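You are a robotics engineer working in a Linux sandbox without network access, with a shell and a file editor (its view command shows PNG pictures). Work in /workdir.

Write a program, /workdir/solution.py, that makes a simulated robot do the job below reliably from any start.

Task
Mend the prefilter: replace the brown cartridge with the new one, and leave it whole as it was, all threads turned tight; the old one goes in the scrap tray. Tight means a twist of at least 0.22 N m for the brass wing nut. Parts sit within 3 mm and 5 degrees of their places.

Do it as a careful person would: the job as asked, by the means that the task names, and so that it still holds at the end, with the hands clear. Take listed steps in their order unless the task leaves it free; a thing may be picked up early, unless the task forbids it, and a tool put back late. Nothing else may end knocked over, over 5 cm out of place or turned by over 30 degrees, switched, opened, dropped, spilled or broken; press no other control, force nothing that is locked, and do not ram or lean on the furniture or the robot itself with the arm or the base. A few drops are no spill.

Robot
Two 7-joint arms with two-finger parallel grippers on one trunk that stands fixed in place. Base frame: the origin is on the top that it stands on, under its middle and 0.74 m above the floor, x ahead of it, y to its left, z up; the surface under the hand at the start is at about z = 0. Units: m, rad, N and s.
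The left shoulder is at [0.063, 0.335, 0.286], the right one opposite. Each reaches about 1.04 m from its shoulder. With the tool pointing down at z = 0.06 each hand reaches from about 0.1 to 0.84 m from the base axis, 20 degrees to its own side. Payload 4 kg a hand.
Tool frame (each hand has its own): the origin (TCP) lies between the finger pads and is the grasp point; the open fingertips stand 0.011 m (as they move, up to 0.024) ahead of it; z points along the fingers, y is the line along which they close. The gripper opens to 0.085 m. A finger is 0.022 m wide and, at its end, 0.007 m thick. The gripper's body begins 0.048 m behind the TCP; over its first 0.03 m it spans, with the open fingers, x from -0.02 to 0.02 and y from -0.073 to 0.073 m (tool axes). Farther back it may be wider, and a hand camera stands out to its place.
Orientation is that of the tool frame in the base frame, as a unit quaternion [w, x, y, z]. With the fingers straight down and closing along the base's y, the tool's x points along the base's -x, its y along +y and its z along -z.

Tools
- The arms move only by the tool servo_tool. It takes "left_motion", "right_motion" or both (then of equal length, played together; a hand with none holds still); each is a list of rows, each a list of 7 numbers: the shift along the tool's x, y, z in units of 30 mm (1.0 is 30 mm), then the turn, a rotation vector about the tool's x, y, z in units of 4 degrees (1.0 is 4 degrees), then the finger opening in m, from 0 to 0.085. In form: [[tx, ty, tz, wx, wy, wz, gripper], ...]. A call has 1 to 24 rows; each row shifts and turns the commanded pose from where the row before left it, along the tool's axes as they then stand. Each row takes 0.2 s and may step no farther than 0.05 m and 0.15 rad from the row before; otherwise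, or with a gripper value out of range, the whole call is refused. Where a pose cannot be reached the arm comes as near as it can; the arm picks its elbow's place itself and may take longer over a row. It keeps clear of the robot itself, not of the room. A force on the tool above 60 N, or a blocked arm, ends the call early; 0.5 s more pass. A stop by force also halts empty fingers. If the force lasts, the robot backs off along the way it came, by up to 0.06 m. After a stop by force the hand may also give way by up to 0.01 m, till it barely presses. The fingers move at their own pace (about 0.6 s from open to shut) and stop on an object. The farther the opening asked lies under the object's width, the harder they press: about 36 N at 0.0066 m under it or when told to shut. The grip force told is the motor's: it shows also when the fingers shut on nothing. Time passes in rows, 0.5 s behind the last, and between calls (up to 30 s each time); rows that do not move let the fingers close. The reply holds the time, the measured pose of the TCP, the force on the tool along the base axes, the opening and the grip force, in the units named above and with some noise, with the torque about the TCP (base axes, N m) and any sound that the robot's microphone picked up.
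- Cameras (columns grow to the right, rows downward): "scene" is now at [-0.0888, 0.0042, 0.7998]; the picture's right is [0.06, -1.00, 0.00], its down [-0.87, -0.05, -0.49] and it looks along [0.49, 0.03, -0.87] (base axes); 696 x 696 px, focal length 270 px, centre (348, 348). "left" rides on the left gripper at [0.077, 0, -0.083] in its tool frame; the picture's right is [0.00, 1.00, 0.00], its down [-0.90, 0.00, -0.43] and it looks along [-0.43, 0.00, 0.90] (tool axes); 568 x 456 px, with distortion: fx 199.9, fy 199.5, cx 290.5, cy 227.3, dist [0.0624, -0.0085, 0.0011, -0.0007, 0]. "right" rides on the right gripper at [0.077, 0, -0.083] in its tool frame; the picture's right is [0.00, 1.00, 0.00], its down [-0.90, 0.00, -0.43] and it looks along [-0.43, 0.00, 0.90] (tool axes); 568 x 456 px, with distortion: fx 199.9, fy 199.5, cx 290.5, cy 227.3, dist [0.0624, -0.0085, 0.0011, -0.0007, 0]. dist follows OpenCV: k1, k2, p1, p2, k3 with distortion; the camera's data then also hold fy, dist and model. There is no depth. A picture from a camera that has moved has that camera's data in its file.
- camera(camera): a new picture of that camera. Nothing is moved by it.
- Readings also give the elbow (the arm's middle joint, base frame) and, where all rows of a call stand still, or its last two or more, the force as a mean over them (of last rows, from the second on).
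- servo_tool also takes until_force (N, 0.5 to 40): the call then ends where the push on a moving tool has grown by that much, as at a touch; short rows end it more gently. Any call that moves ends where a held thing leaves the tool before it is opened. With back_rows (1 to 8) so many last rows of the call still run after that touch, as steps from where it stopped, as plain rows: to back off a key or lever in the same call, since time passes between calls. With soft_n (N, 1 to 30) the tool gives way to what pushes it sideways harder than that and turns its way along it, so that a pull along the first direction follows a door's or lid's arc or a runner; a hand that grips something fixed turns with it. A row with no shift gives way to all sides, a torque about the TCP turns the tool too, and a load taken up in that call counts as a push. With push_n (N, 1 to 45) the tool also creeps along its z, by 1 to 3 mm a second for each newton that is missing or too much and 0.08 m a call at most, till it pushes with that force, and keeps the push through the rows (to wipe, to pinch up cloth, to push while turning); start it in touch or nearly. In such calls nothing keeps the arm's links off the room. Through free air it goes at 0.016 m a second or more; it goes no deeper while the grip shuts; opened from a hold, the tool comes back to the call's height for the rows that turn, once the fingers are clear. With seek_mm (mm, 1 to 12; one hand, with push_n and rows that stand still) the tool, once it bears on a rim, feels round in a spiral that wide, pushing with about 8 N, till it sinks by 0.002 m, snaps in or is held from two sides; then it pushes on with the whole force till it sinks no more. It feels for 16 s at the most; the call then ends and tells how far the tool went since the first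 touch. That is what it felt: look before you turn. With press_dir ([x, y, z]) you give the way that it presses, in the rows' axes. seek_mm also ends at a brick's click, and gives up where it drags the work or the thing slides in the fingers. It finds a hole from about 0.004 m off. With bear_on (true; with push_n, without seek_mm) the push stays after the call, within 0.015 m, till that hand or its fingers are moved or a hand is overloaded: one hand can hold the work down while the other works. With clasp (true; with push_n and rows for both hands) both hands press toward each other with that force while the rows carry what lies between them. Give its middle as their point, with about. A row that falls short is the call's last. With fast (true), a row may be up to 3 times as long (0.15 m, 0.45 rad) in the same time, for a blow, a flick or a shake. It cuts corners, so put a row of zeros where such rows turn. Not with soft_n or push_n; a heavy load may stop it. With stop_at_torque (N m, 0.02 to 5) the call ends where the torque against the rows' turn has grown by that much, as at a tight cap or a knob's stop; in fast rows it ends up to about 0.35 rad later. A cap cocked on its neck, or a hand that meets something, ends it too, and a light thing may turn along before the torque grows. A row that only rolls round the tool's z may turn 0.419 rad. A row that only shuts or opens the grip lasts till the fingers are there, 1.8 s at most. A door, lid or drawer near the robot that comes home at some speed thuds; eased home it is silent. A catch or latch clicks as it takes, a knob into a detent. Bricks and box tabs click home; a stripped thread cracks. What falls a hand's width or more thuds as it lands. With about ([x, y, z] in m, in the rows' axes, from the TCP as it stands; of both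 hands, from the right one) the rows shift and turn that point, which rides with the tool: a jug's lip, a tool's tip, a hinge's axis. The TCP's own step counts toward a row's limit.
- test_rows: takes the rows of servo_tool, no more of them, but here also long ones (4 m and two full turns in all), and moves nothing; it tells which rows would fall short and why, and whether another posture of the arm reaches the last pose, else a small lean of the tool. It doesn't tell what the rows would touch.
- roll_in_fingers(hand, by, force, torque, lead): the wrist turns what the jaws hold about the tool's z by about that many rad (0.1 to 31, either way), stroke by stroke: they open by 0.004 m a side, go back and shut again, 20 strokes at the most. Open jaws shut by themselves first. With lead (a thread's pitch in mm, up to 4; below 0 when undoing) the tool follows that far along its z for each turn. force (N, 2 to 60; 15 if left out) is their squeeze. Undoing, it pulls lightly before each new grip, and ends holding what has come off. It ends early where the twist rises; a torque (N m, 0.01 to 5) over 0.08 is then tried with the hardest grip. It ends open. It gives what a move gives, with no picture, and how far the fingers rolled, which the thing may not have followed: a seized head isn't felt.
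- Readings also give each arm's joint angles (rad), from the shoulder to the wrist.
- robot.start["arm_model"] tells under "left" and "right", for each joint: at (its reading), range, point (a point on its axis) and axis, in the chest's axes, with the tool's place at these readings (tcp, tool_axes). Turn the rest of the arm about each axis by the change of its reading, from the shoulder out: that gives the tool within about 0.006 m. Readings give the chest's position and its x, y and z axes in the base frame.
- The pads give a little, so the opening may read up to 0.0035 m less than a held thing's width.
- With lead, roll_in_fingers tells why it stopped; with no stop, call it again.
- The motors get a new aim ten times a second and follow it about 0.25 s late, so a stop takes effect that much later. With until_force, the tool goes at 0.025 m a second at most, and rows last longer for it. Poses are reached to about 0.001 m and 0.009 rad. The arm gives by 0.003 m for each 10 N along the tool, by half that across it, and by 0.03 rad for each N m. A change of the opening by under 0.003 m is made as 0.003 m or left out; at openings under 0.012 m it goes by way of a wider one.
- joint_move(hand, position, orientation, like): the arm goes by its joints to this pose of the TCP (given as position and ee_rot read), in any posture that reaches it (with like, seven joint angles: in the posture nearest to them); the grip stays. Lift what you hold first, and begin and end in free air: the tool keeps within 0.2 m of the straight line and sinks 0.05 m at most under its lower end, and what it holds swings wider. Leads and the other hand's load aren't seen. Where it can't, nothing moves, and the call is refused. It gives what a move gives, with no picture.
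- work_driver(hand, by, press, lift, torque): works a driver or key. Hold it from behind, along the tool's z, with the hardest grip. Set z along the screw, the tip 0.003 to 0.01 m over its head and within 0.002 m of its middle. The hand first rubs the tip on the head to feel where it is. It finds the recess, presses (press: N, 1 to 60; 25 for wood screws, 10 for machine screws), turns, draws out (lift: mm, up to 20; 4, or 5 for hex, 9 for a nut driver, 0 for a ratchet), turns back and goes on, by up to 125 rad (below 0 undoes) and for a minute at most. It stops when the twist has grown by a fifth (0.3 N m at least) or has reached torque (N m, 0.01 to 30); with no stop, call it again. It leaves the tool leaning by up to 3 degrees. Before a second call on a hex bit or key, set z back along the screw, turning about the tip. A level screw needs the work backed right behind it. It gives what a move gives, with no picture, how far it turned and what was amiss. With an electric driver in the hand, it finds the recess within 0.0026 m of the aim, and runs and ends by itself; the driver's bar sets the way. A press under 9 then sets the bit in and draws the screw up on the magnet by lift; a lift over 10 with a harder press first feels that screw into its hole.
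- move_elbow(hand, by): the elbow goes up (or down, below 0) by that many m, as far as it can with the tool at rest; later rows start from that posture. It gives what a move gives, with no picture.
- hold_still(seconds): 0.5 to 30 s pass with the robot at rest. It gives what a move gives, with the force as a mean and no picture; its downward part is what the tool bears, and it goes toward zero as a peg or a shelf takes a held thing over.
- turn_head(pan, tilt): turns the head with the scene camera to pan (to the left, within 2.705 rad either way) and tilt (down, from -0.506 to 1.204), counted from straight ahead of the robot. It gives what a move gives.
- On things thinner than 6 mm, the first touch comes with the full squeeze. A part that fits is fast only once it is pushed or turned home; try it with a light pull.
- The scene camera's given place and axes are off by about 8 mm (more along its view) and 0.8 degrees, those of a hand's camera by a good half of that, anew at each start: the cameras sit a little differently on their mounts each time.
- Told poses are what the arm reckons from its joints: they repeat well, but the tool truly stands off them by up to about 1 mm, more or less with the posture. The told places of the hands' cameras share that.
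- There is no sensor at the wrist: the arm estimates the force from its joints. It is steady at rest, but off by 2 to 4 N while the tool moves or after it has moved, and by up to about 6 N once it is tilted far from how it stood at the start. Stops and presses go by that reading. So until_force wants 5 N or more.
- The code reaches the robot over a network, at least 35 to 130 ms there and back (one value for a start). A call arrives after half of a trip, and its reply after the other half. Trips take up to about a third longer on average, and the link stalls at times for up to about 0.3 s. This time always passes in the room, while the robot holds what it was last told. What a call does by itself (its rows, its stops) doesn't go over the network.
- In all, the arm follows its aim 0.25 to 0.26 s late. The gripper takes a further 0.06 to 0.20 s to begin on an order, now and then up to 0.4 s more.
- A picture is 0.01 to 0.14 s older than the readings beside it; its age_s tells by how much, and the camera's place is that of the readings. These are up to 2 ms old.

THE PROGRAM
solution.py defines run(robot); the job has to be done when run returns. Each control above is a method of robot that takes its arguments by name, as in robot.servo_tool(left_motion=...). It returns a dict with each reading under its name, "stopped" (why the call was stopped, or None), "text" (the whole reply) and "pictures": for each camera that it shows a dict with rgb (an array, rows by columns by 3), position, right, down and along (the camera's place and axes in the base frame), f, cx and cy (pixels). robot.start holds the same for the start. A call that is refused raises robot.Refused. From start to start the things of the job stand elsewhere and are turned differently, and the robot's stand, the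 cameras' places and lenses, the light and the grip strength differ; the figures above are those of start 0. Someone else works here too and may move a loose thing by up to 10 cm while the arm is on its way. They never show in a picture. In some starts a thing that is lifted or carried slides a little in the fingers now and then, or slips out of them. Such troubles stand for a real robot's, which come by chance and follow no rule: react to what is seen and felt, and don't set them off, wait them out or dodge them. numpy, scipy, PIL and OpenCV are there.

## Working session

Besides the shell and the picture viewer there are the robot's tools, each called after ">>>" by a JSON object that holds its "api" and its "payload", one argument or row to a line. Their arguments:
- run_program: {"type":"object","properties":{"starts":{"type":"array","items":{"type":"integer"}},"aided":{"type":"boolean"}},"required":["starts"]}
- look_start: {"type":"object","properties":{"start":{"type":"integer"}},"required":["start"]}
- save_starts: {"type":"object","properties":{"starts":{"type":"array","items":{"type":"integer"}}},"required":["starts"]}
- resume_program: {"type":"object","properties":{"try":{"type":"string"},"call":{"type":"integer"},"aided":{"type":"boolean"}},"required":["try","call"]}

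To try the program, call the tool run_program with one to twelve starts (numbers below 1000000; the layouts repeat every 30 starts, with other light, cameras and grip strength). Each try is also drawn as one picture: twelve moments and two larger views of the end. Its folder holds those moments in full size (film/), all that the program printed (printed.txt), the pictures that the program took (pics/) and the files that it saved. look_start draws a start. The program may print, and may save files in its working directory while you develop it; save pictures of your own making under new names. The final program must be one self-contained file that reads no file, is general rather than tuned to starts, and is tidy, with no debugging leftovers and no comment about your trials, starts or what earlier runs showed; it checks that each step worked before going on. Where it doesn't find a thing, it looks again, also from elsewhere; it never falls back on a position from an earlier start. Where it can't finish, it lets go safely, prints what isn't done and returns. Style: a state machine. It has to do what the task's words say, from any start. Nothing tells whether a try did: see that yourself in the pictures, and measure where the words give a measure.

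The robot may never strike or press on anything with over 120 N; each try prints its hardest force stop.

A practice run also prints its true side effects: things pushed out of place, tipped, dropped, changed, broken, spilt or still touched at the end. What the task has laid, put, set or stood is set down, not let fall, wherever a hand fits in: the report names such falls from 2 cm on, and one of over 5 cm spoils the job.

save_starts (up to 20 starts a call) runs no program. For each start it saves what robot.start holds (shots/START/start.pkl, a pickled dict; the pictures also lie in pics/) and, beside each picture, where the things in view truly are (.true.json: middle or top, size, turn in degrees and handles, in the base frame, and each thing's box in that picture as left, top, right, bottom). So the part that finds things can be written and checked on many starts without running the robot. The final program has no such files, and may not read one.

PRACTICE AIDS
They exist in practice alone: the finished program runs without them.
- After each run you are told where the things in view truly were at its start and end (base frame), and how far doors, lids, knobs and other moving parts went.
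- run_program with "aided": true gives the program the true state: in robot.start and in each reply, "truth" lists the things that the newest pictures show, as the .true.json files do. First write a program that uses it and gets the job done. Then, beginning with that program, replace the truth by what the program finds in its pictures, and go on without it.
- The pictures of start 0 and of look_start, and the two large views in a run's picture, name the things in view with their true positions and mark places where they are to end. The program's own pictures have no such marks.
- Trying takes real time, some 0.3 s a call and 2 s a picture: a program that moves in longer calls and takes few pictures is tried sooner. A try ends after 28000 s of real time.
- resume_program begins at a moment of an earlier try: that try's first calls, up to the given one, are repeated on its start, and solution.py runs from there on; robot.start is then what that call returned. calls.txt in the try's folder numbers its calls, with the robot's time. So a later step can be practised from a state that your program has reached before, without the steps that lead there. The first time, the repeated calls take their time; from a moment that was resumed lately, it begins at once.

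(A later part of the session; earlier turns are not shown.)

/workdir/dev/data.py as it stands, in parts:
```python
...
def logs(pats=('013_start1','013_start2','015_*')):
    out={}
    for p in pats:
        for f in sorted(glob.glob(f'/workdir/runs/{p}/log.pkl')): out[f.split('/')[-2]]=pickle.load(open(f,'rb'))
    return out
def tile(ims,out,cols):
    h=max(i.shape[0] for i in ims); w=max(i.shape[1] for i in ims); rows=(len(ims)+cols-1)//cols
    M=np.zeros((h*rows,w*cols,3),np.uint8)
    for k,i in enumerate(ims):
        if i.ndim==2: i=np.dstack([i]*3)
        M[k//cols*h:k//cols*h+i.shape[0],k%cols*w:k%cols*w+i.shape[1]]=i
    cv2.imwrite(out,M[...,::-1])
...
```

View /workdir/dev/m1.png

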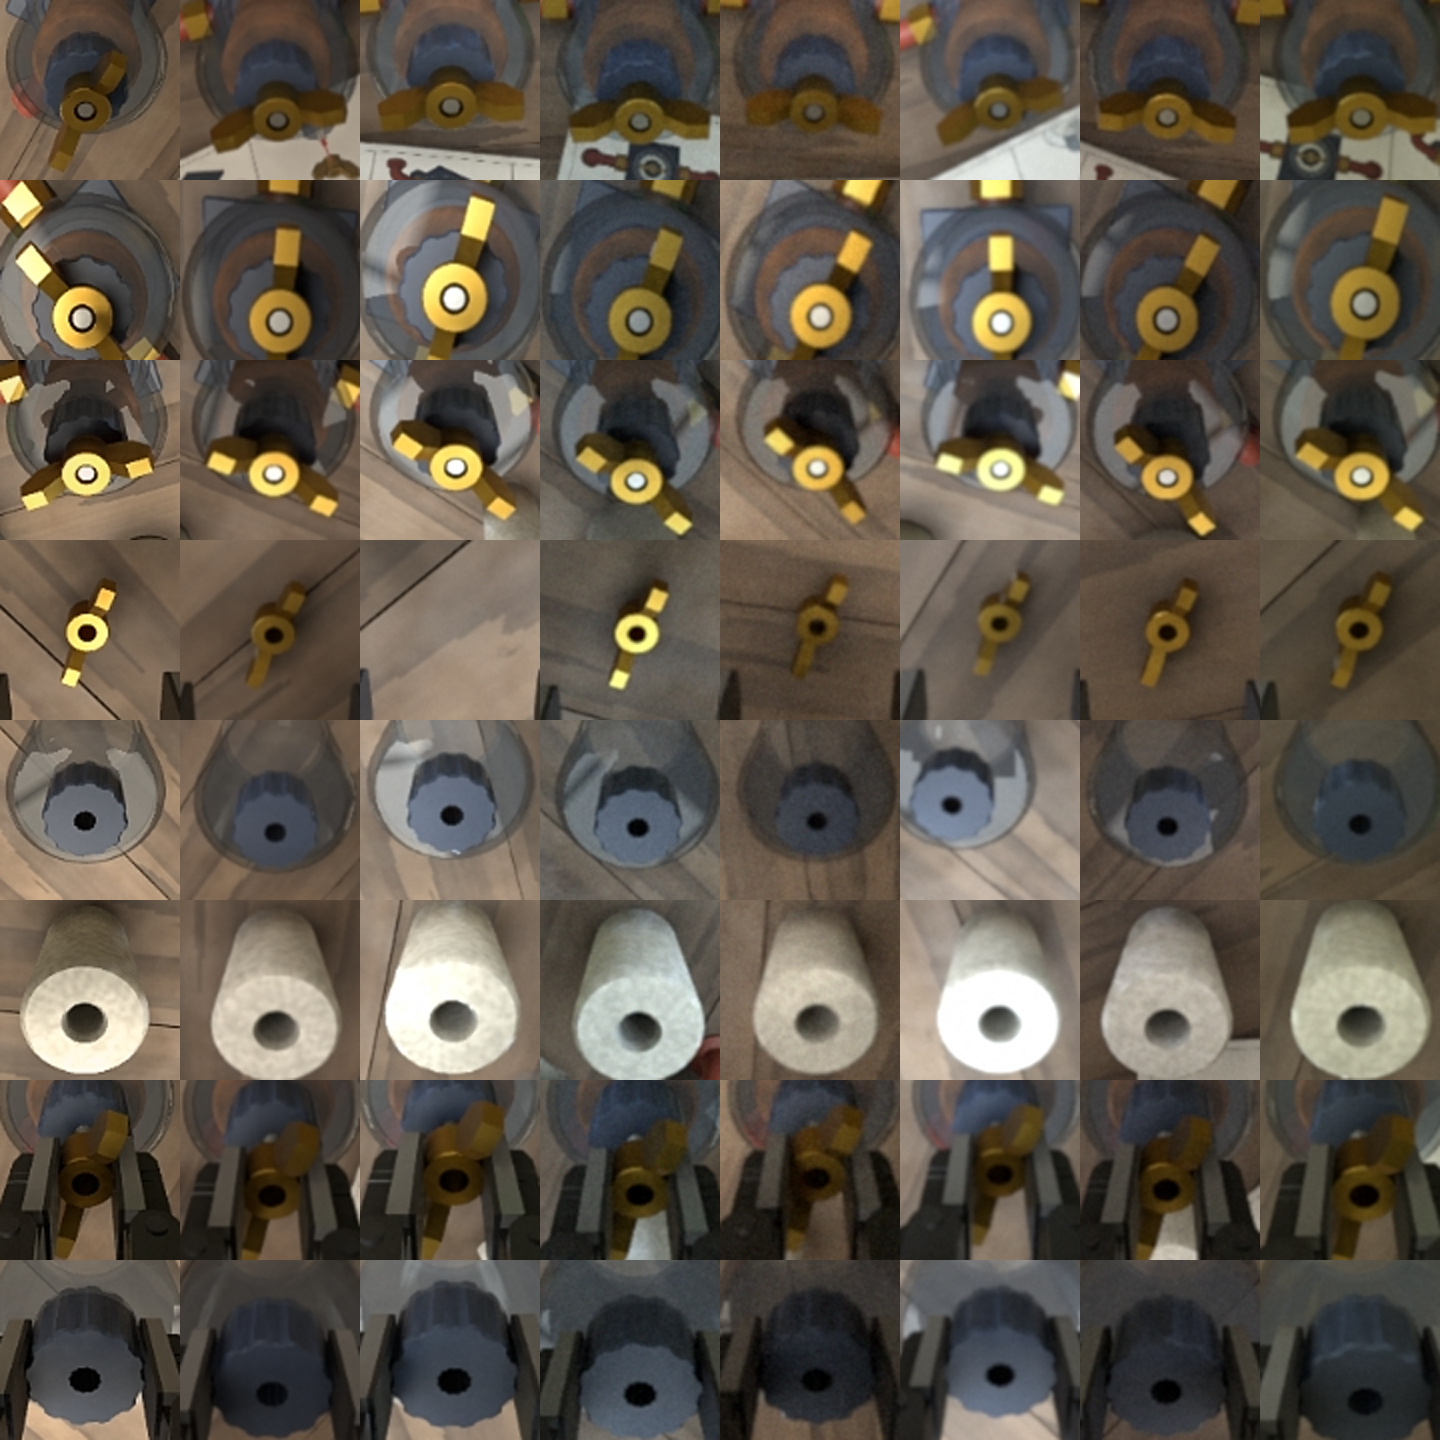

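```bash
cd /workdir; ls; ls dev runs; cat dev/a2.py
```

```text
dev
pics
runs
shots
solution.py
start0
dev:
a1.py
a2.py
base.py
data.py
e1.py
e10.py
e11.py
e2.py
e3.py
e4.py
e5.py
e6.py
e7.py
e8.py
e9.py
lib.py
m1.png
m2.png
mont.py

runs:
003_start0
004_start0
005_start0
006_start0
007_start0
008_start0
009_start0
010_start0
011_start0
012_start2
012_start6
013_start1
013_start2
013_start4
014_start4
015_start3
015_start4
015_start5
015_start6
015_start7
015_start8
import math, pickle
import numpy as np
from scipy.spatial.transform import Rotation as Rot
PI=math.pi
DOWN=np.diag([-1.,1.,-1.])
def frame(yaw,pitch=0.): return Rot.from_euler('ZY',[yaw,-pitch]).as_matrix()@DOWN
class Hand:
    def __init__(s,w,name):
        s.w,s.name=w,name; s.grip=0.085; s.yaw=0.; s.pitch=0.; s.sync()
    def read(s,k): return s.w.last[s.name+'_'+k]
    @property
    def pos(s): return np.array(s.read('position'))
    @property
    def rot(s):
        q=s.read('ee_rot'); return Rot.from_quat([*q[1:],q[0]]).as_matrix()
    def sync(s):
        s.p,s.R=s.pos,s.rot
        y=math.atan2(-s.R[0,1],s.R[1,1]); s.yaw+=(y-s.yaw+PI)%(2*PI)-PI
    def rows(s,p=None,yaw=None,pitch=0.,step=0.04,turn=0.14):
        p=s.p if p is None else np.array(p,float); yaw=s.yaw if yaw is None else yaw
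        pure=np.linalg.norm(p-s.p)<1e-9 and pitch==s.pitch==0
        n=max(1,math.ceil(np.linalg.norm(p-s.p)/step),math.ceil(math.hypot(yaw-s.yaw,pitch-s.pitch)/turn))
        out=[];P,R=s.p,s.R
        for i in range(1,n+1):
            t=i/n; Q=s.p+(p-s.p)*t; S=frame(s.yaw+(yaw-s.yaw)*t,s.pitch+(pitch-s.pitch)*t)
            out.append([*map(float,R.T@(Q-P)/0.03),*map(float,Rot.from_matrix(R.T@S).as_rotvec()/math.radians(4)),s.grip]); P,R=Q,S
        s.p,s.R,s.yaw,s.pitch=P,R,yaw,pitch
        return out
    def spin(s,ang,dz=0.,turn=0.4):
        n=math.ceil(abs(ang)/turn); s.yaw+=ang; s.R=Rot.from_euler('z',ang).as_matrix()@s.R; s.p=s.p+[0,0,dz]
        return [[0,0,-dz/n/0.03,0,0,-ang/n/math.radians(4),s.grip]]*n
    def jaws(s,g):
        s.grip=g; return [[0,0,0,0,0,0,g]]
    def play(s,rows,**k):
        for i in range(0,len(rows),24):
            r=s.w.last=s.w.robot.servo_tool(**{s.name+'_motion':rows[i:i+24]},**k)
            extra=[l for l in r['text'].split('\n') if not l.startswith(('left_','right_','left j','right j','chest','head','time'))]
            if extra and 'as much as was asked' not in extra[0]: print('  NOTE',r['time_s'],extra)
            if r['stopped'] or k.get('push_n'): s.sync(); break
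        return r['stopped']
    def go(s,p=None,yaw=None,pitch=0.,step=0.04,**k):
        st=s.play(s.rows(p,yaw,pitch,step),**k)
        s.check()
        return st
    def az(s,xy): return math.atan2(xy[1]-(0.33 if s.name=='left' else -0.33),xy[0]-0.06)
    def mid(s,xy): return s.az(xy)+(PI if s.name=='left' else -PI)
    def travel(s,p,yaw):
        sy=0.33 if s.name=='left' else -0.33
        r=math.hypot(p[0]-0.06,p[1]-sy); dz=p[2]+0.0235; d=math.hypot(r,dz); a,b=0.4208,0.3143
        q4=math.acos(min(1,(d*d-a*a-b*b)/(2*a*b))); q2=math.atan2(r,dz)-math.atan2(b*math.sin(q4),a+b*math.cos(q4))
        g=-1 if s.name=='left' else 1
        q=[g*s.az(p),q2,0,q4,0,PI-q2-q4,g*(yaw-s.mid(p))]
        x,y,z,w=Rot.from_matrix(frame(yaw)).as_quat()
        r=s.w.last=s.w.robot.joint_move(hand=s.name,position=[float(v) for v in p],orientation=[w,x,y,z],like=q)
        s.p,s.R,s.yaw=np.array(p,float),frame(yaw),yaw
        extra=[l for l in r['text'].split('\n') if not l.startswith(('left_','right_','left j','right j','chest','head','time'))]
        if extra or abs(s.read('joint angles')[2])>0.4: print('  JM',r['time_s'],extra,s.read('joint angles'))
        s.check()
    def check(s):
        if np.linalg.norm(s.pos-s.p)>0.005: raise RuntimeError(f'SHORT {s.name} {s.p} {s.pos}')
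    def settle(s,p):
        for i in range(4):
            e=np.array(p)-s.pos
            if np.linalg.norm(e[:2])<0.0004 and abs(e[2])<0.001: break
            s.p=s.pos; s.go(p)
class W:
    def __init__(s,robot): s.robot=robot; s.last=robot.start; s.T={}; s.log=[]; s.upd(robot.start); s.L=Hand(s,'left'); s.R=Hand(s,'right')
    def upd(s,r):
        for t in r['truth']: s.T[t['name']]=t
    def look(s,c,tag):
        r=s.robot.camera(camera=c); s.upd(r)
        s.log.append(dict(tag=tag,cam=c,pic=r['pictures'][c],truth=r['truth'],read={k:v for k,v in s.last.items() if k not in('truth','pictures','text')}))
        return r
    def xy(s,n):
        t=s.T[n]; return np.array(t.get('centre',t.get('top'))[:2])
    def inhand(s,H,n,tag):
        r=s.look(H.name,tag); t=s.T[n]
        print(tag,s.last['time_s'],'seen' if any(x['name']==n for x in r['truth']) else 'UNSEEN','rel mm',np.round(H.rot.T@(np.array(t['centre'])-H.pos)*1e3,0),'tilt',t['tilt'],'o',H.read('opening'),'elbow z',H.read('elbow')[2])
NUT,DOME,OLD,NEW='brass wing nut','clear filter dome','brown cartridge','cartridge'
def obstacles(w,skip=None):
    pts=[]
    for n,t in w.T.items():
        if n in('scrap',skip): continue
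        a=math.radians(t['yaw']); u=np.array([math.cos(a),math.sin(a)]); v=np.array([-u[1],u[0]])
        for i in np.linspace(-.5,.5,9):
            for j in np.linspace(-.5,.5,5): pts.append([*(np.array(t['centre'][:2])+u*i*t['size'][0]+v*j*t['size'][1]),t['foot_top_z'][1]])
    a=math.radians(w.yaw0); u=np.array([math.cos(a),math.sin(a)])
    for i in np.linspace(-.12,.12,9): pts.append([*(w.c+u*i),0.05])
    pts.append([*w.c,0.21])
    for p in ([0,0],[0.06,-0.33],[0.06,0.33]):
        for k in range(8): pts.append([p[0]+0.06*math.cos(k*PI/4),p[1]+0.06*math.sin(k*PI/4),1])
    return np.array(pts)
def best_yaw(w,xy,z,skip,cands):
    O=obstacles(w,skip); best=[]
    for y in cands:
        R=frame(y); d=1
        for q in ([0,0.05,0.02],[0,-0.05,0.02],[0,0.07,-0.03],[0,-0.07,-0.03],[0.09,0.04,-0.06],[0.09,-0.04,-0.06]):
            P=np.array([*xy,z])+R@q; m=O[:,2]>P[2]-0.02
            d=min(d,np.linalg.norm(O[m,:2]-P[:2],axis=1).min())
        best.append(min(d,0.06)-0.003*abs(y-w.R.mid(xy)-1.5))
    return cands[int(np.argmax(best))]
def spot(w):
    O=obstacles(w); G=np.array([[x,y] for x in np.arange(0.1,0.55,0.01) for y in np.arange(-0.5,0.1,0.01)])
    d=np.linalg.norm(G[:,None]-O[None,:,:2],axis=2).min(1)
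    sc=np.minimum(d,0.12)-0.1*np.linalg.norm(G-w.c,axis=1)-(np.linalg.norm(G-[0.06,-0.33],axis=1)<0.27)
    print('spot',G[sc.argmax()],d[sc.argmax()]); return G[sc.argmax()]
def yaws(w,xy): return list(w.R.mid(xy)+np.arange(-2.6,2.61,0.2))
def fetch(w,H,n,z,tag,opening=0.085,yawfix=None):
    for k in range(4):
        xy=w.xy(n)
        y=best_yaw(w,xy,z,n,yaws(w,xy) if yawfix is None else [a for a in math.radians(w.T[n]['yaw']+yawfix)+PI*np.arange(-3,2) if abs(a-H.mid(xy))<2.7])
        H.go([*H.p[:2],0.32]); H.play(H.jaws(0.085)); H.travel([*xy,0.32],y); w.look(H.name,tag+'_high')
        if np.linalg.norm(w.xy(n)-xy)>0.003: print('MOVED at high',n,xy,w.xy(n),w.T[n]); continue
        H.go([*xy,z+0.055]); w.look(H.name,tag+'_low')
        if np.linalg.norm(w.xy(n)-xy)>0.003: print('MOVED at low',n,xy,w.xy(n),w.T[n]); continue
        H.grip=opening; H.go([*xy,z]); H.settle([*xy,z]); H.play(H.jaws(0.0)); w.inhand(H,n,tag+'_grip'); return
def put(w,H,n,xy,z,tag,high):
    H.go([*H.p[:2],high],step=0.03); w.inhand(H,n,tag+'_lifted')
    H.travel([*xy,high],best_yaw(w,xy,z,n,yaws(w,xy)) if H.name=='right' else H.mid(xy)-2.0); H.go([*xy,z+0.04]); w.inhand(H,n,tag+'_carried')
    H.go([*xy,z-0.01],step=0.005,until_force=6); print(tag,'touch',H.pos[2]-z)
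    H.play(H.jaws(0.085 if n!=NUT else 0.05)); H.go([*xy,z+0.06]); w.look(H.name,tag+'_put'); print(w.T[n]); H.go([*xy,0.32])
def mount(w,H,n,ztouch,zseat,tag,high):
    H.go([*H.p[:2],high],step=0.03); w.inhand(H,n,tag+'_lifted')
    H.travel([*w.c,high],H.mid(w.c)+1.5); H.go([*w.c,ztouch+0.012]); H.settle([*w.c,ztouch+0.012]); w.inhand(H,n,tag+'_carried')
    for k in range(3):
        H.go([*H.p[:2],zseat-0.015],step=0.005,until_force=7); print(tag,'stop',np.round((H.pos-[*w.c,zseat])*1e3,1))
        if H.pos[2]<zseat+0.003: break
        H.play(H.jaws(0.0)*2,push_n=8,seek_mm=5); print(tag,'seek',np.round((H.pos-[*w.c,zseat])*1e3,1))
        if H.pos[2]<zseat+0.003: break
    w.inhand(H,n,tag+'_seated')
def run(robot):
    w=W(robot)
    try: job(w)
    finally: pickle.dump(w.log,open('log.pkl','wb'))
def job(w):
    L,H=w.L,w.R
    L.travel([0.36,0.27,0.45],0.3); H.travel([0.36,-0.33,0.45],-0.6)
    w.last=w.robot.turn_head(pan=-0.1,tilt=1.1)
    for c in('scene','left','right'): w.look(c,'survey')
    c=w.c=w.xy(NUT); w.yaw0=w.T[NUT]['yaw']
    for dx,dy,z,y in [(0,0,0.33,2.4),(0,0,0.25,2.4),(0.06,0,0.25,1.2),(0,0,0.25,0),(0,0.04,0.25,-1.2),(0,-0.04,0.28,-1.2),(0,0,0.25,-2.2)]:
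        y+=H.mid(c); H.travel([*(c+frame(y)[:2,:2]@[-dx,dy]),z],y); w.look('right','calib')
    y=[a for a in math.radians(w.yaw0+22.5)+PI*np.arange(-3,2) if -2.6<a-H.mid(c)<-2.6+PI][0]
    z=0.218; H.grip=0.07; H.travel([*c,0.25],y); H.go([*c,z]); H.settle([*c,z])
    for k in range(24):
        z0=H.pos[2]
        H.play(H.jaws(0.0)+H.spin(PI,0.000625)+H.rows(H.p+[0,0,0.004])+H.jaws(0.0)); z+=0.000625
        if H.pos[2]-z0>0.003: break
        H.play(H.jaws(0.07)+H.rows([*c,z])+H.spin(-PI))
    print('off after',k+1,H.pos[2]-z0,H.read('joint angles')); w.inhand(H,NUT,'nut_off')
    put(w,H,NUT,spot(w),0.026,'nut',0.30)
    H.grip=0.085; H.travel([*c,0.32],H.mid(c)+1.5); H.go([*c,0.25]); w.look('right','dome_on'); H.go([*c,0.196]); H.settle([*c,0.196]); H.play(H.jaws(0.)); w.inhand(H,DOME,'dome_grip')
    put(w,H,DOME,spot(w),0.151,'dome',0.375)
    T=w.xy('scrap'); G=L if np.linalg.norm(T-[0.06,0.33])>0.26 else H
    if G is L: H.travel([0.36,-0.45,0.40],-1.5); L.travel([*c,0.33],L.mid(c)-2.0)
    else: H.travel([*c,0.33],H.mid(c)+1.5)
    G.go([*c,0.25]); w.look(G.name,'old_on'); G.go([*c,0.164]); G.play(G.jaws(0.)); w.inhand(G,OLD,'old_grip')
    put(w,G,OLD,T,0.115,'old',0.335)
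    if G is L: L.travel([0.36,0.27,0.45],0.3)
    else: H.travel([*c,0.33],H.mid(c)+1.5)
    fetch(w,H,NEW,0.111,'new'); mount(w,H,NEW,0.318,0.164,'new',0.335); H.play(H.jaws(0.085)); H.go([*c,0.25]); w.look('right','new_on'); print(w.T[NEW])
    fetch(w,H,DOME,0.151,'dome2'); mount(w,H,DOME,0.358,0.196,'dome2',0.375); H.play(H.jaws(0.085)); H.go([*c,0.25]); w.look('right','dome_on2'); print(w.T[DOME])
    fetch(w,H,NUT,0.026,'nut2',0.05,-22.5); mount(w,H,NUT,0.233,0.226,'nut2',0.30)
    z=0.226; H.go([*H.p[:2],H.pos[2]-0.001]); H.play(H.jaws(0.07)+H.rows([*c,z])); H.travel([*c,z],H.yaw-PI); H.play(H.spin(PI))
    for k in range(20):
        st=H.play(H.jaws(0.0)+H.spin(-PI,-0.000625,turn=0.2),stop_at_torque=0.7); z-=0.000625
        if st: break
        H.play(H.jaws(0.07)+H.rows([*c,max(z,0.218)])+H.spin(PI))
    for j in range(12):
        H.play(H.spin(-0.05)); print(H.read('wrist_torque')[2],H.read('opening'),end='; ')
        if H.read('wrist_torque')[2]>0.9: break
    t=H.read('wrist_torque')[2]; o=H.read('opening'); H.play(H.jaws(0.07)); print('tight after',k+1,t,H.read('wrist_torque')[2],o)
    H.go([*c,0.25]); w.look('right','end'); print(w.T[NUT]); H.go([*c,0.35])
```

```bash
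cd /workdir; cat dev/data.py dev/mont.py; ls shots/0 shots/0/pics; cat shots/0/pics/*scene*.true.json | head -c 3000
```

```text
import pickle,glob,numpy as np,cv2
def logs(pats=('013_start1','013_start2','015_*')):
    out={}
    for p in pats:
        for f in sorted(glob.glob(f'/workdir/runs/{p}/log.pkl')): out[f.split('/')[-2]]=pickle.load(open(f,'rb'))
    return out
def tile(ims,out,cols):
    h=max(i.shape[0] for i in ims); w=max(i.shape[1] for i in ims); rows=(len(ims)+cols-1)//cols
    M=np.zeros((h*rows,w*cols,3),np.uint8)
    for k,i in enumerate(ims):
        if i.ndim==2: i=np.dstack([i]*3)
        M[k//cols*h:k//cols*h+i.shape[0],k%cols*w:k%cols*w+i.shape[1]]=i
    cv2.imwrite(out,M[...,::-1])
def T(e,n):
    for t in e['truth']:
        if t['name']==n: return t
import sys
from PIL import Image, ImageDraw
def mont(files,out,cols,size=None,crop=None):
    ims=[Image.open(f).convert('RGB') for f in files]
    if crop: ims=[i.crop(crop) for i in ims]
    if size: ims=[i.resize(size,Image.LANCZOS) for i in ims]
    w=max(i.width for i in ims);h=max(i.height for i in ims)
    rows=(len(ims)+cols-1)//cols
    M=Image.new('RGB',(w*cols,h*rows))
    for k,i in enumerate(ims):
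        M.paste(i,((k%cols)*w,(k//cols)*h))
        ImageDraw.Draw(M).text(((k%cols)*w+3,(k//cols)*h+3),str(files[k])[-34:],fill=(255,255,0))
    M.save(out)
shots/0:
pics
start.pkl

shots/0/pics:
000_left.json
000_left.png
000_left.true.json
000_right.json
000_right.png
000_right.true.json
000_scene.json
000_scene.png
000_scene.true.json
{"time_s": 0.0, "things": [{"name": "cartridge", "centre": [0.259, -0.21, 0.055], "size": [0.053, 0.05, 0.11], "yaw": 42.0, "tilt": 0, "foot_top_z": [0.0, 0.11], "box": [410, 365, 436, 395]}, {"name": "clear filter dome", "centre": [0.36, -0.1, 0.119], "size": [0.077, 0.077, 0.147], "yaw": -90.0, "tilt": 0, "foot_top_z": [0.045, 0.192], "box": [375, 322, 405, 360]}, {"name": "brass wing nut", "centre": [0.36, -0.1, 0.204], "size": [0.052, 0.019, 0.023], "yaw": -90.0, "tilt": 0, "foot_top_z": [0.192, 0.215], "box": [384, 319, 403, 328]}, {"name": "brown cartridge", "centre": [0.36, -0.1, 0.108], "size": [0.053, 0.05, 0.11], "yaw": -90.0, "tilt": 0, "foot_top_z": [0.053, 0.163], "box": [378, 325, 400, 357]}, {"name": "scrap", "top": [0.34, 0.19, 0.004], "size": [0.164, 0.134], "yaw": -90.0}, {"name": "scrap tray", "centre": [0.34, 0.19, 0.015], "size": [0.17, 0.14, 0.03], "yaw": -90.0, "tilt": 0, "foot_top_z": [0.0, 0.03], "box": [269, 334, 326, 376]}, {"name": "food tin", "centre": [0.12, -0.08, 0.053], "size": [0.074, 0.07, 0.106], "yaw": -97.0, "tilt": 0, "foot_top_z": [0.0, 0.106], "box": [365, 404, 396, 441]}, {"name": "leaflet", "centre": [0.712, 0.025, 0.133], "size": [0.42, 0.193, 0.265], "yaw": -89.0, "tilt": 0, "foot_top_z": [0.0, 0.265], "box": [295, 208, 420, 300]}]}
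```

```bash
cd /workdir; python -c "
import sys; sys.path.insert(0,'dev')
from data import *
Ls=logs()
for k,l in Ls.items(): print(k,len(l),[e['tag'] for e in l][-3:])
ims=[]
for k,l in list(Ls.items())[:4]:
    for e in l[:3]: ims.append(cv2.resize(e['pic']['rgb'],(568,456)) if e['cam']=='scene' else e['pic']['rgb'])
tile(ims,'dev/m1.png',3)
"
```

```text
013_start1 45 ['nut2_carried', 'nut2_seated', 'end']
013_start2 45 ['nut2_carried', 'nut2_seated', 'end']
015_start3 45 ['nut2_carried', 'nut2_seated', 'end']
015_start4 45 ['nut2_carried', 'nut2_seated', 'end']
015_start5 37 ['dome2_lifted', 'dome2_carried', 'dome2_seated']
015_start6 48 ['nut2_carried', 'nut2_seated', 'end']
015_start7 45 ['nut2_carried', 'nut2_seated', 'end']
015_start8 45 ['nut2_carried', 'nut2_seated', 'end']
```

View /workdir/dev/m1.png

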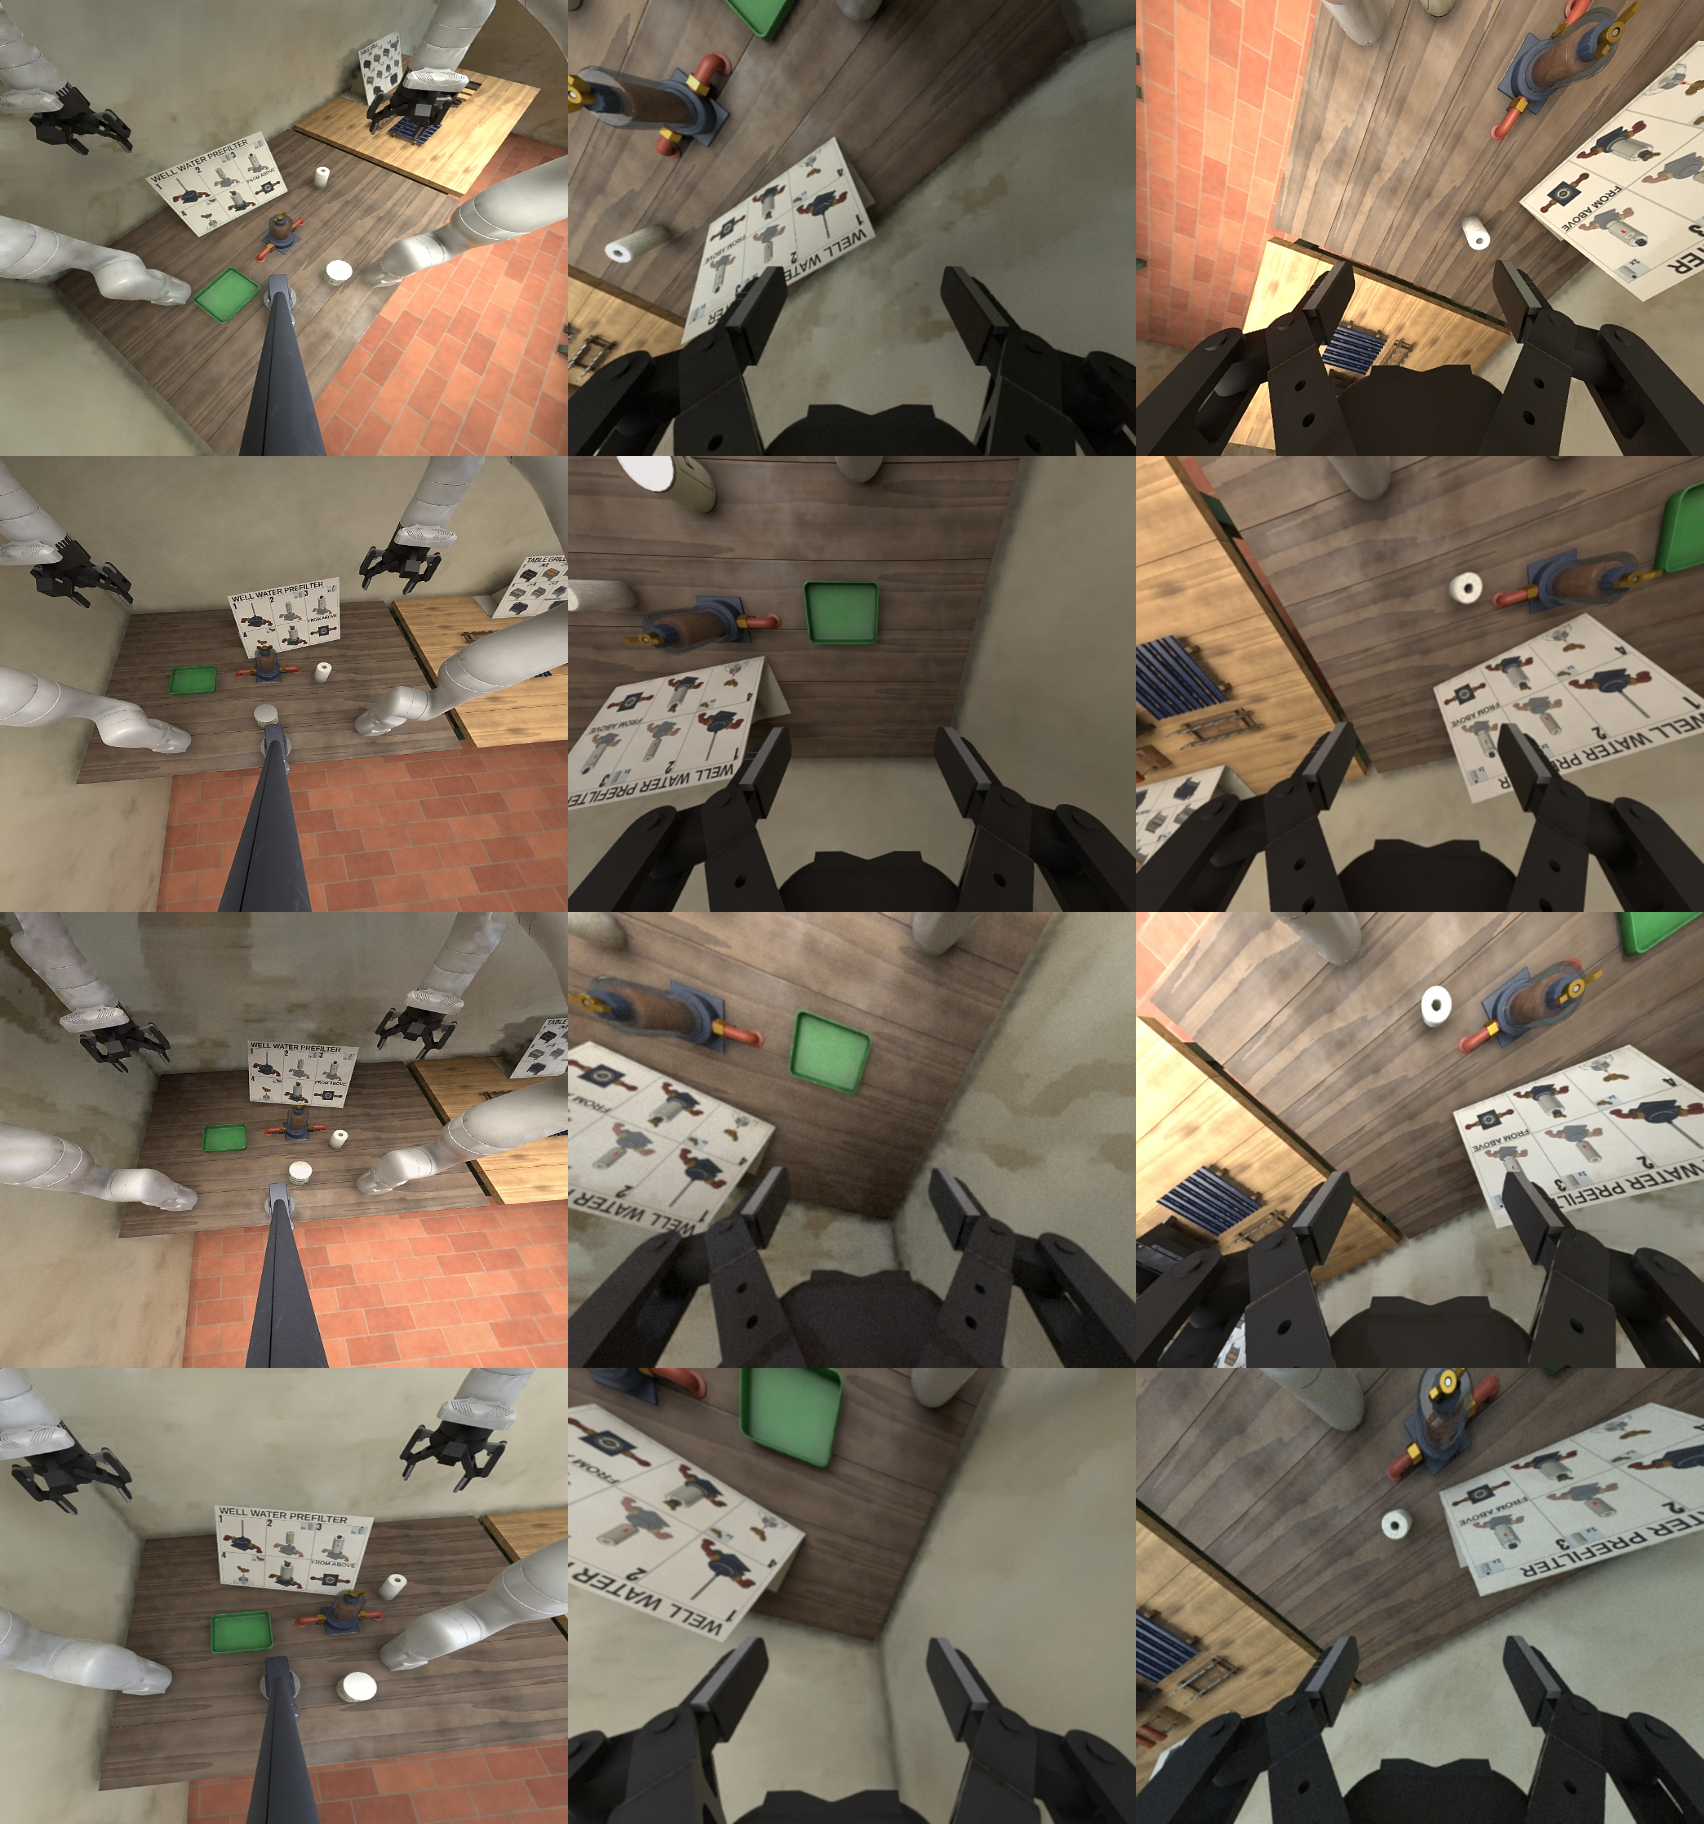

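```bash
cd /workdir; python -c "
import json,glob,numpy as np,math
for s in range(30):
    T={}
    for f in glob.glob(f'shots/{s}/pics/*.true.json'):
        for t in json.load(open(f))['things']: T[t['name']]=t
    c=np.array(T['brass wing nut']['centre'][:2]); y=T['brass wing nut']['yaw']
    out=f'{s:2d} c={c} yaw={y:4.0f}'
    for n in ('cartridge','scrap tray','food tin','leaflet'):
        if n in T: out+=f\" {n[:4]}={np.round(T[n]['centre'][:2],2)}/{T[n]['yaw']:.0f}\"
    print(out, set(T)-{'cartridge','scrap tray','food tin','leaflet','scrap','brass wing nut','clear filter dome','brown cartridge'})
"; python -c "
import sys; sys.path.insert(0,'dev')
from data import *
Ls=logs()
ims=[]
for k,l in list(Ls.items())[:8:3]:
    for e in [e for e in l if e['tag']=='calib'][:6]: ims.append(e['pic']['rgb'])
tile(ims,'dev/m1.png',3)
"
```

```text
 0 c=[ 0.36 -0.1 ] yaw= -90 cart=[ 0.26 -0.21]/42 scra=[0.34 0.19]/-90 food=[ 0.12 -0.08]/-97 leaf=[0.71 0.02]/-89 set()
 1 c=[ 0.255 -0.028] yaw= -45 cart=[ 0.55 -0.22]/-23 leaf=[0.49 0.15]/-57 set()
 2 c=[0.36 0.  ] yaw= -90 cart=[ 0.31 -0.2 ]/-39 scra=[0.34 0.29]/-90 leaf=[ 0.59 -0.11]/-77 set()
 3 c=[ 0.36 -0.1 ] yaw= -90 cart=[ 0.26 -0.24]/139 scra=[0.34 0.19]/-90 food=[ 0.12 -0.08]/-97 leaf=[ 0.62 -0.14]/-102 set()
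 4 c=[ 0.21 -0.2 ] yaw= -90 cart=[ 0.3  -0.37]/118 leaf=[ 0.44 -0.08]/-105 set()
 5 c=[0.36 0.  ] yaw= -90 cart=[ 0.41 -0.22]/-172 scra=[0.34 0.29]/-90 food=[0.12 0.02]/-97 leaf=[0.65 0.13]/-83 set()
 6 c=[0.219 0.007] yaw= -45 cart=[ 0.3  -0.23]/-41 leaf=[0.47 0.12]/-36 set()
 7 c=[ 0.21 -0.15] yaw= -90 cart=[ 0.27 -0.3 ]/-94 leaf=[ 0.49 -0.18]/-109 set()
 8 c=[ 0.36 -0.1 ] yaw= -90 cart=[ 0.24 -0.23]/49 scra=[0.34 0.19]/-90 leaf=[ 0.59 -0.04]/-111 set()
 9 c=[ 0.26 -0.2 ] yaw= -90 cart=[ 0.27 -0.46]/-156 leaf=[ 0.51 -0.25]/-79 set()
10 c=[0.36 0.  ] yaw= -90 cart=[ 0.38 -0.22]/154 scra=[0.34 0.29]/-90 food=[0.12 0.02]/-97 leaf=[ 0.61 -0.  ]/-109 set()
11 c=[ 0.255 -0.028] yaw= -45 cart=[ 0.38 -0.15]/88 leaf=[0.37 0.27]/-49 set()
12 c=[ 0.36 -0.1 ] yaw= -90 cart=[ 0.46 -0.23]/-55 scra=[0.34 0.19]/-90 set()
13 c=[ 0.31 -0.15] yaw= -90 cart=[ 0.18 -0.15]/-31 scra=[0.29 0.14]/-90 leaf=[ 0.6  -0.14]/-97 set()
14 c=[ 0.255 -0.028] yaw= -45 cart=[ 0.4 -0.1]/-138 leaf=[0.37 0.22]/-63 set()
15 c=[0.36 0.  ] yaw= -90 cart=[ 0.44 -0.37]/80 scra=[0.34 0.29]/-90 food=[0.12 0.02]/-97 leaf=[ 0.67 -0.09]/-98 set()
16 c=[ 0.21 -0.15] yaw= -90 cart=[ 0.07 -0.2 ]/103 leaf=[ 0.52 -0.13]/-81 set()
17 c=[0.219 0.007] yaw= -45 cart=[ 0.39 -0.11]/-59 leaf=[0.42 0.26]/-41 set()
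18 c=[ 0.36 -0.1 ] yaw= -90 cart=[ 0.46 -0.23]/-19 scra=[0.34 0.19]/-90 food=[ 0.12 -0.08]/-97 set()
19 c=[ 0.36 -0.1 ] yaw= -90 cart=[ 0.39 -0.25]/-61 scra=[0.34 0.19]/-90 food=[ 0.12 -0.08]/-97 leaf=[ 0.62 -0.02]/-75 set()
20 c=[0.219 0.007] yaw= -45 cart=[ 0.24 -0.11]/123 leaf=[0.5  0.13]/-42 set()
21 c=[ 0.36 -0.1 ] yaw= -90 cart=[ 0.27 -0.17]/-53 scra=[0.34 0.19]/-90 food=[ 0.12 -0.08]/-97 leaf=[0.64 0.02]/-73 set()
22 c=[ 0.36 -0.1 ] yaw= -90 cart=[ 0.34 -0.25]/-98 scra=[0.34 0.19]/-90 leaf=[0.66 0.01]/-104 set()
23 c=[0.36 0.  ] yaw= -90 cart=[ 0.39 -0.26]/74 scra=[0.34 0.29]/-90 food=[0.12 0.02]/-97 leaf=[0.64 0.08]/-84 set()
24 c=[0.36 0.  ] yaw= -90 cart=[ 0.34 -0.19]/101 food=[0.12 0.02]/-97 set()
25 c=[0.219 0.007] yaw= -45 cart=[ 0.42 -0.2 ]/-162 leaf=[0.48 0.12]/-63 set()
26 c=[ 0.36 -0.1 ] yaw= -90 cart=[ 0.21 -0.24]/-46 scra=[0.34 0.19]/-90 set()
27 c=[ 0.26 -0.15] yaw= -90 cart=[ 0.25 -0.35]/-179 leaf=[ 0.52 -0.19]/-76 set()
28 c=[ 0.36 -0.1 ] yaw= -90 cart=[ 0.48 -0.22]/-86 scra=[0.34 0.19]/-90 food=[ 0.12 -0.08]/-97 set()
29 c=[ 0.36 -0.1 ] yaw= -90 cart=[ 0.42 -0.24]/83 scra=[0.34 0.19]/-90 food=[ 0.12 -0.08]/-97 set()
```

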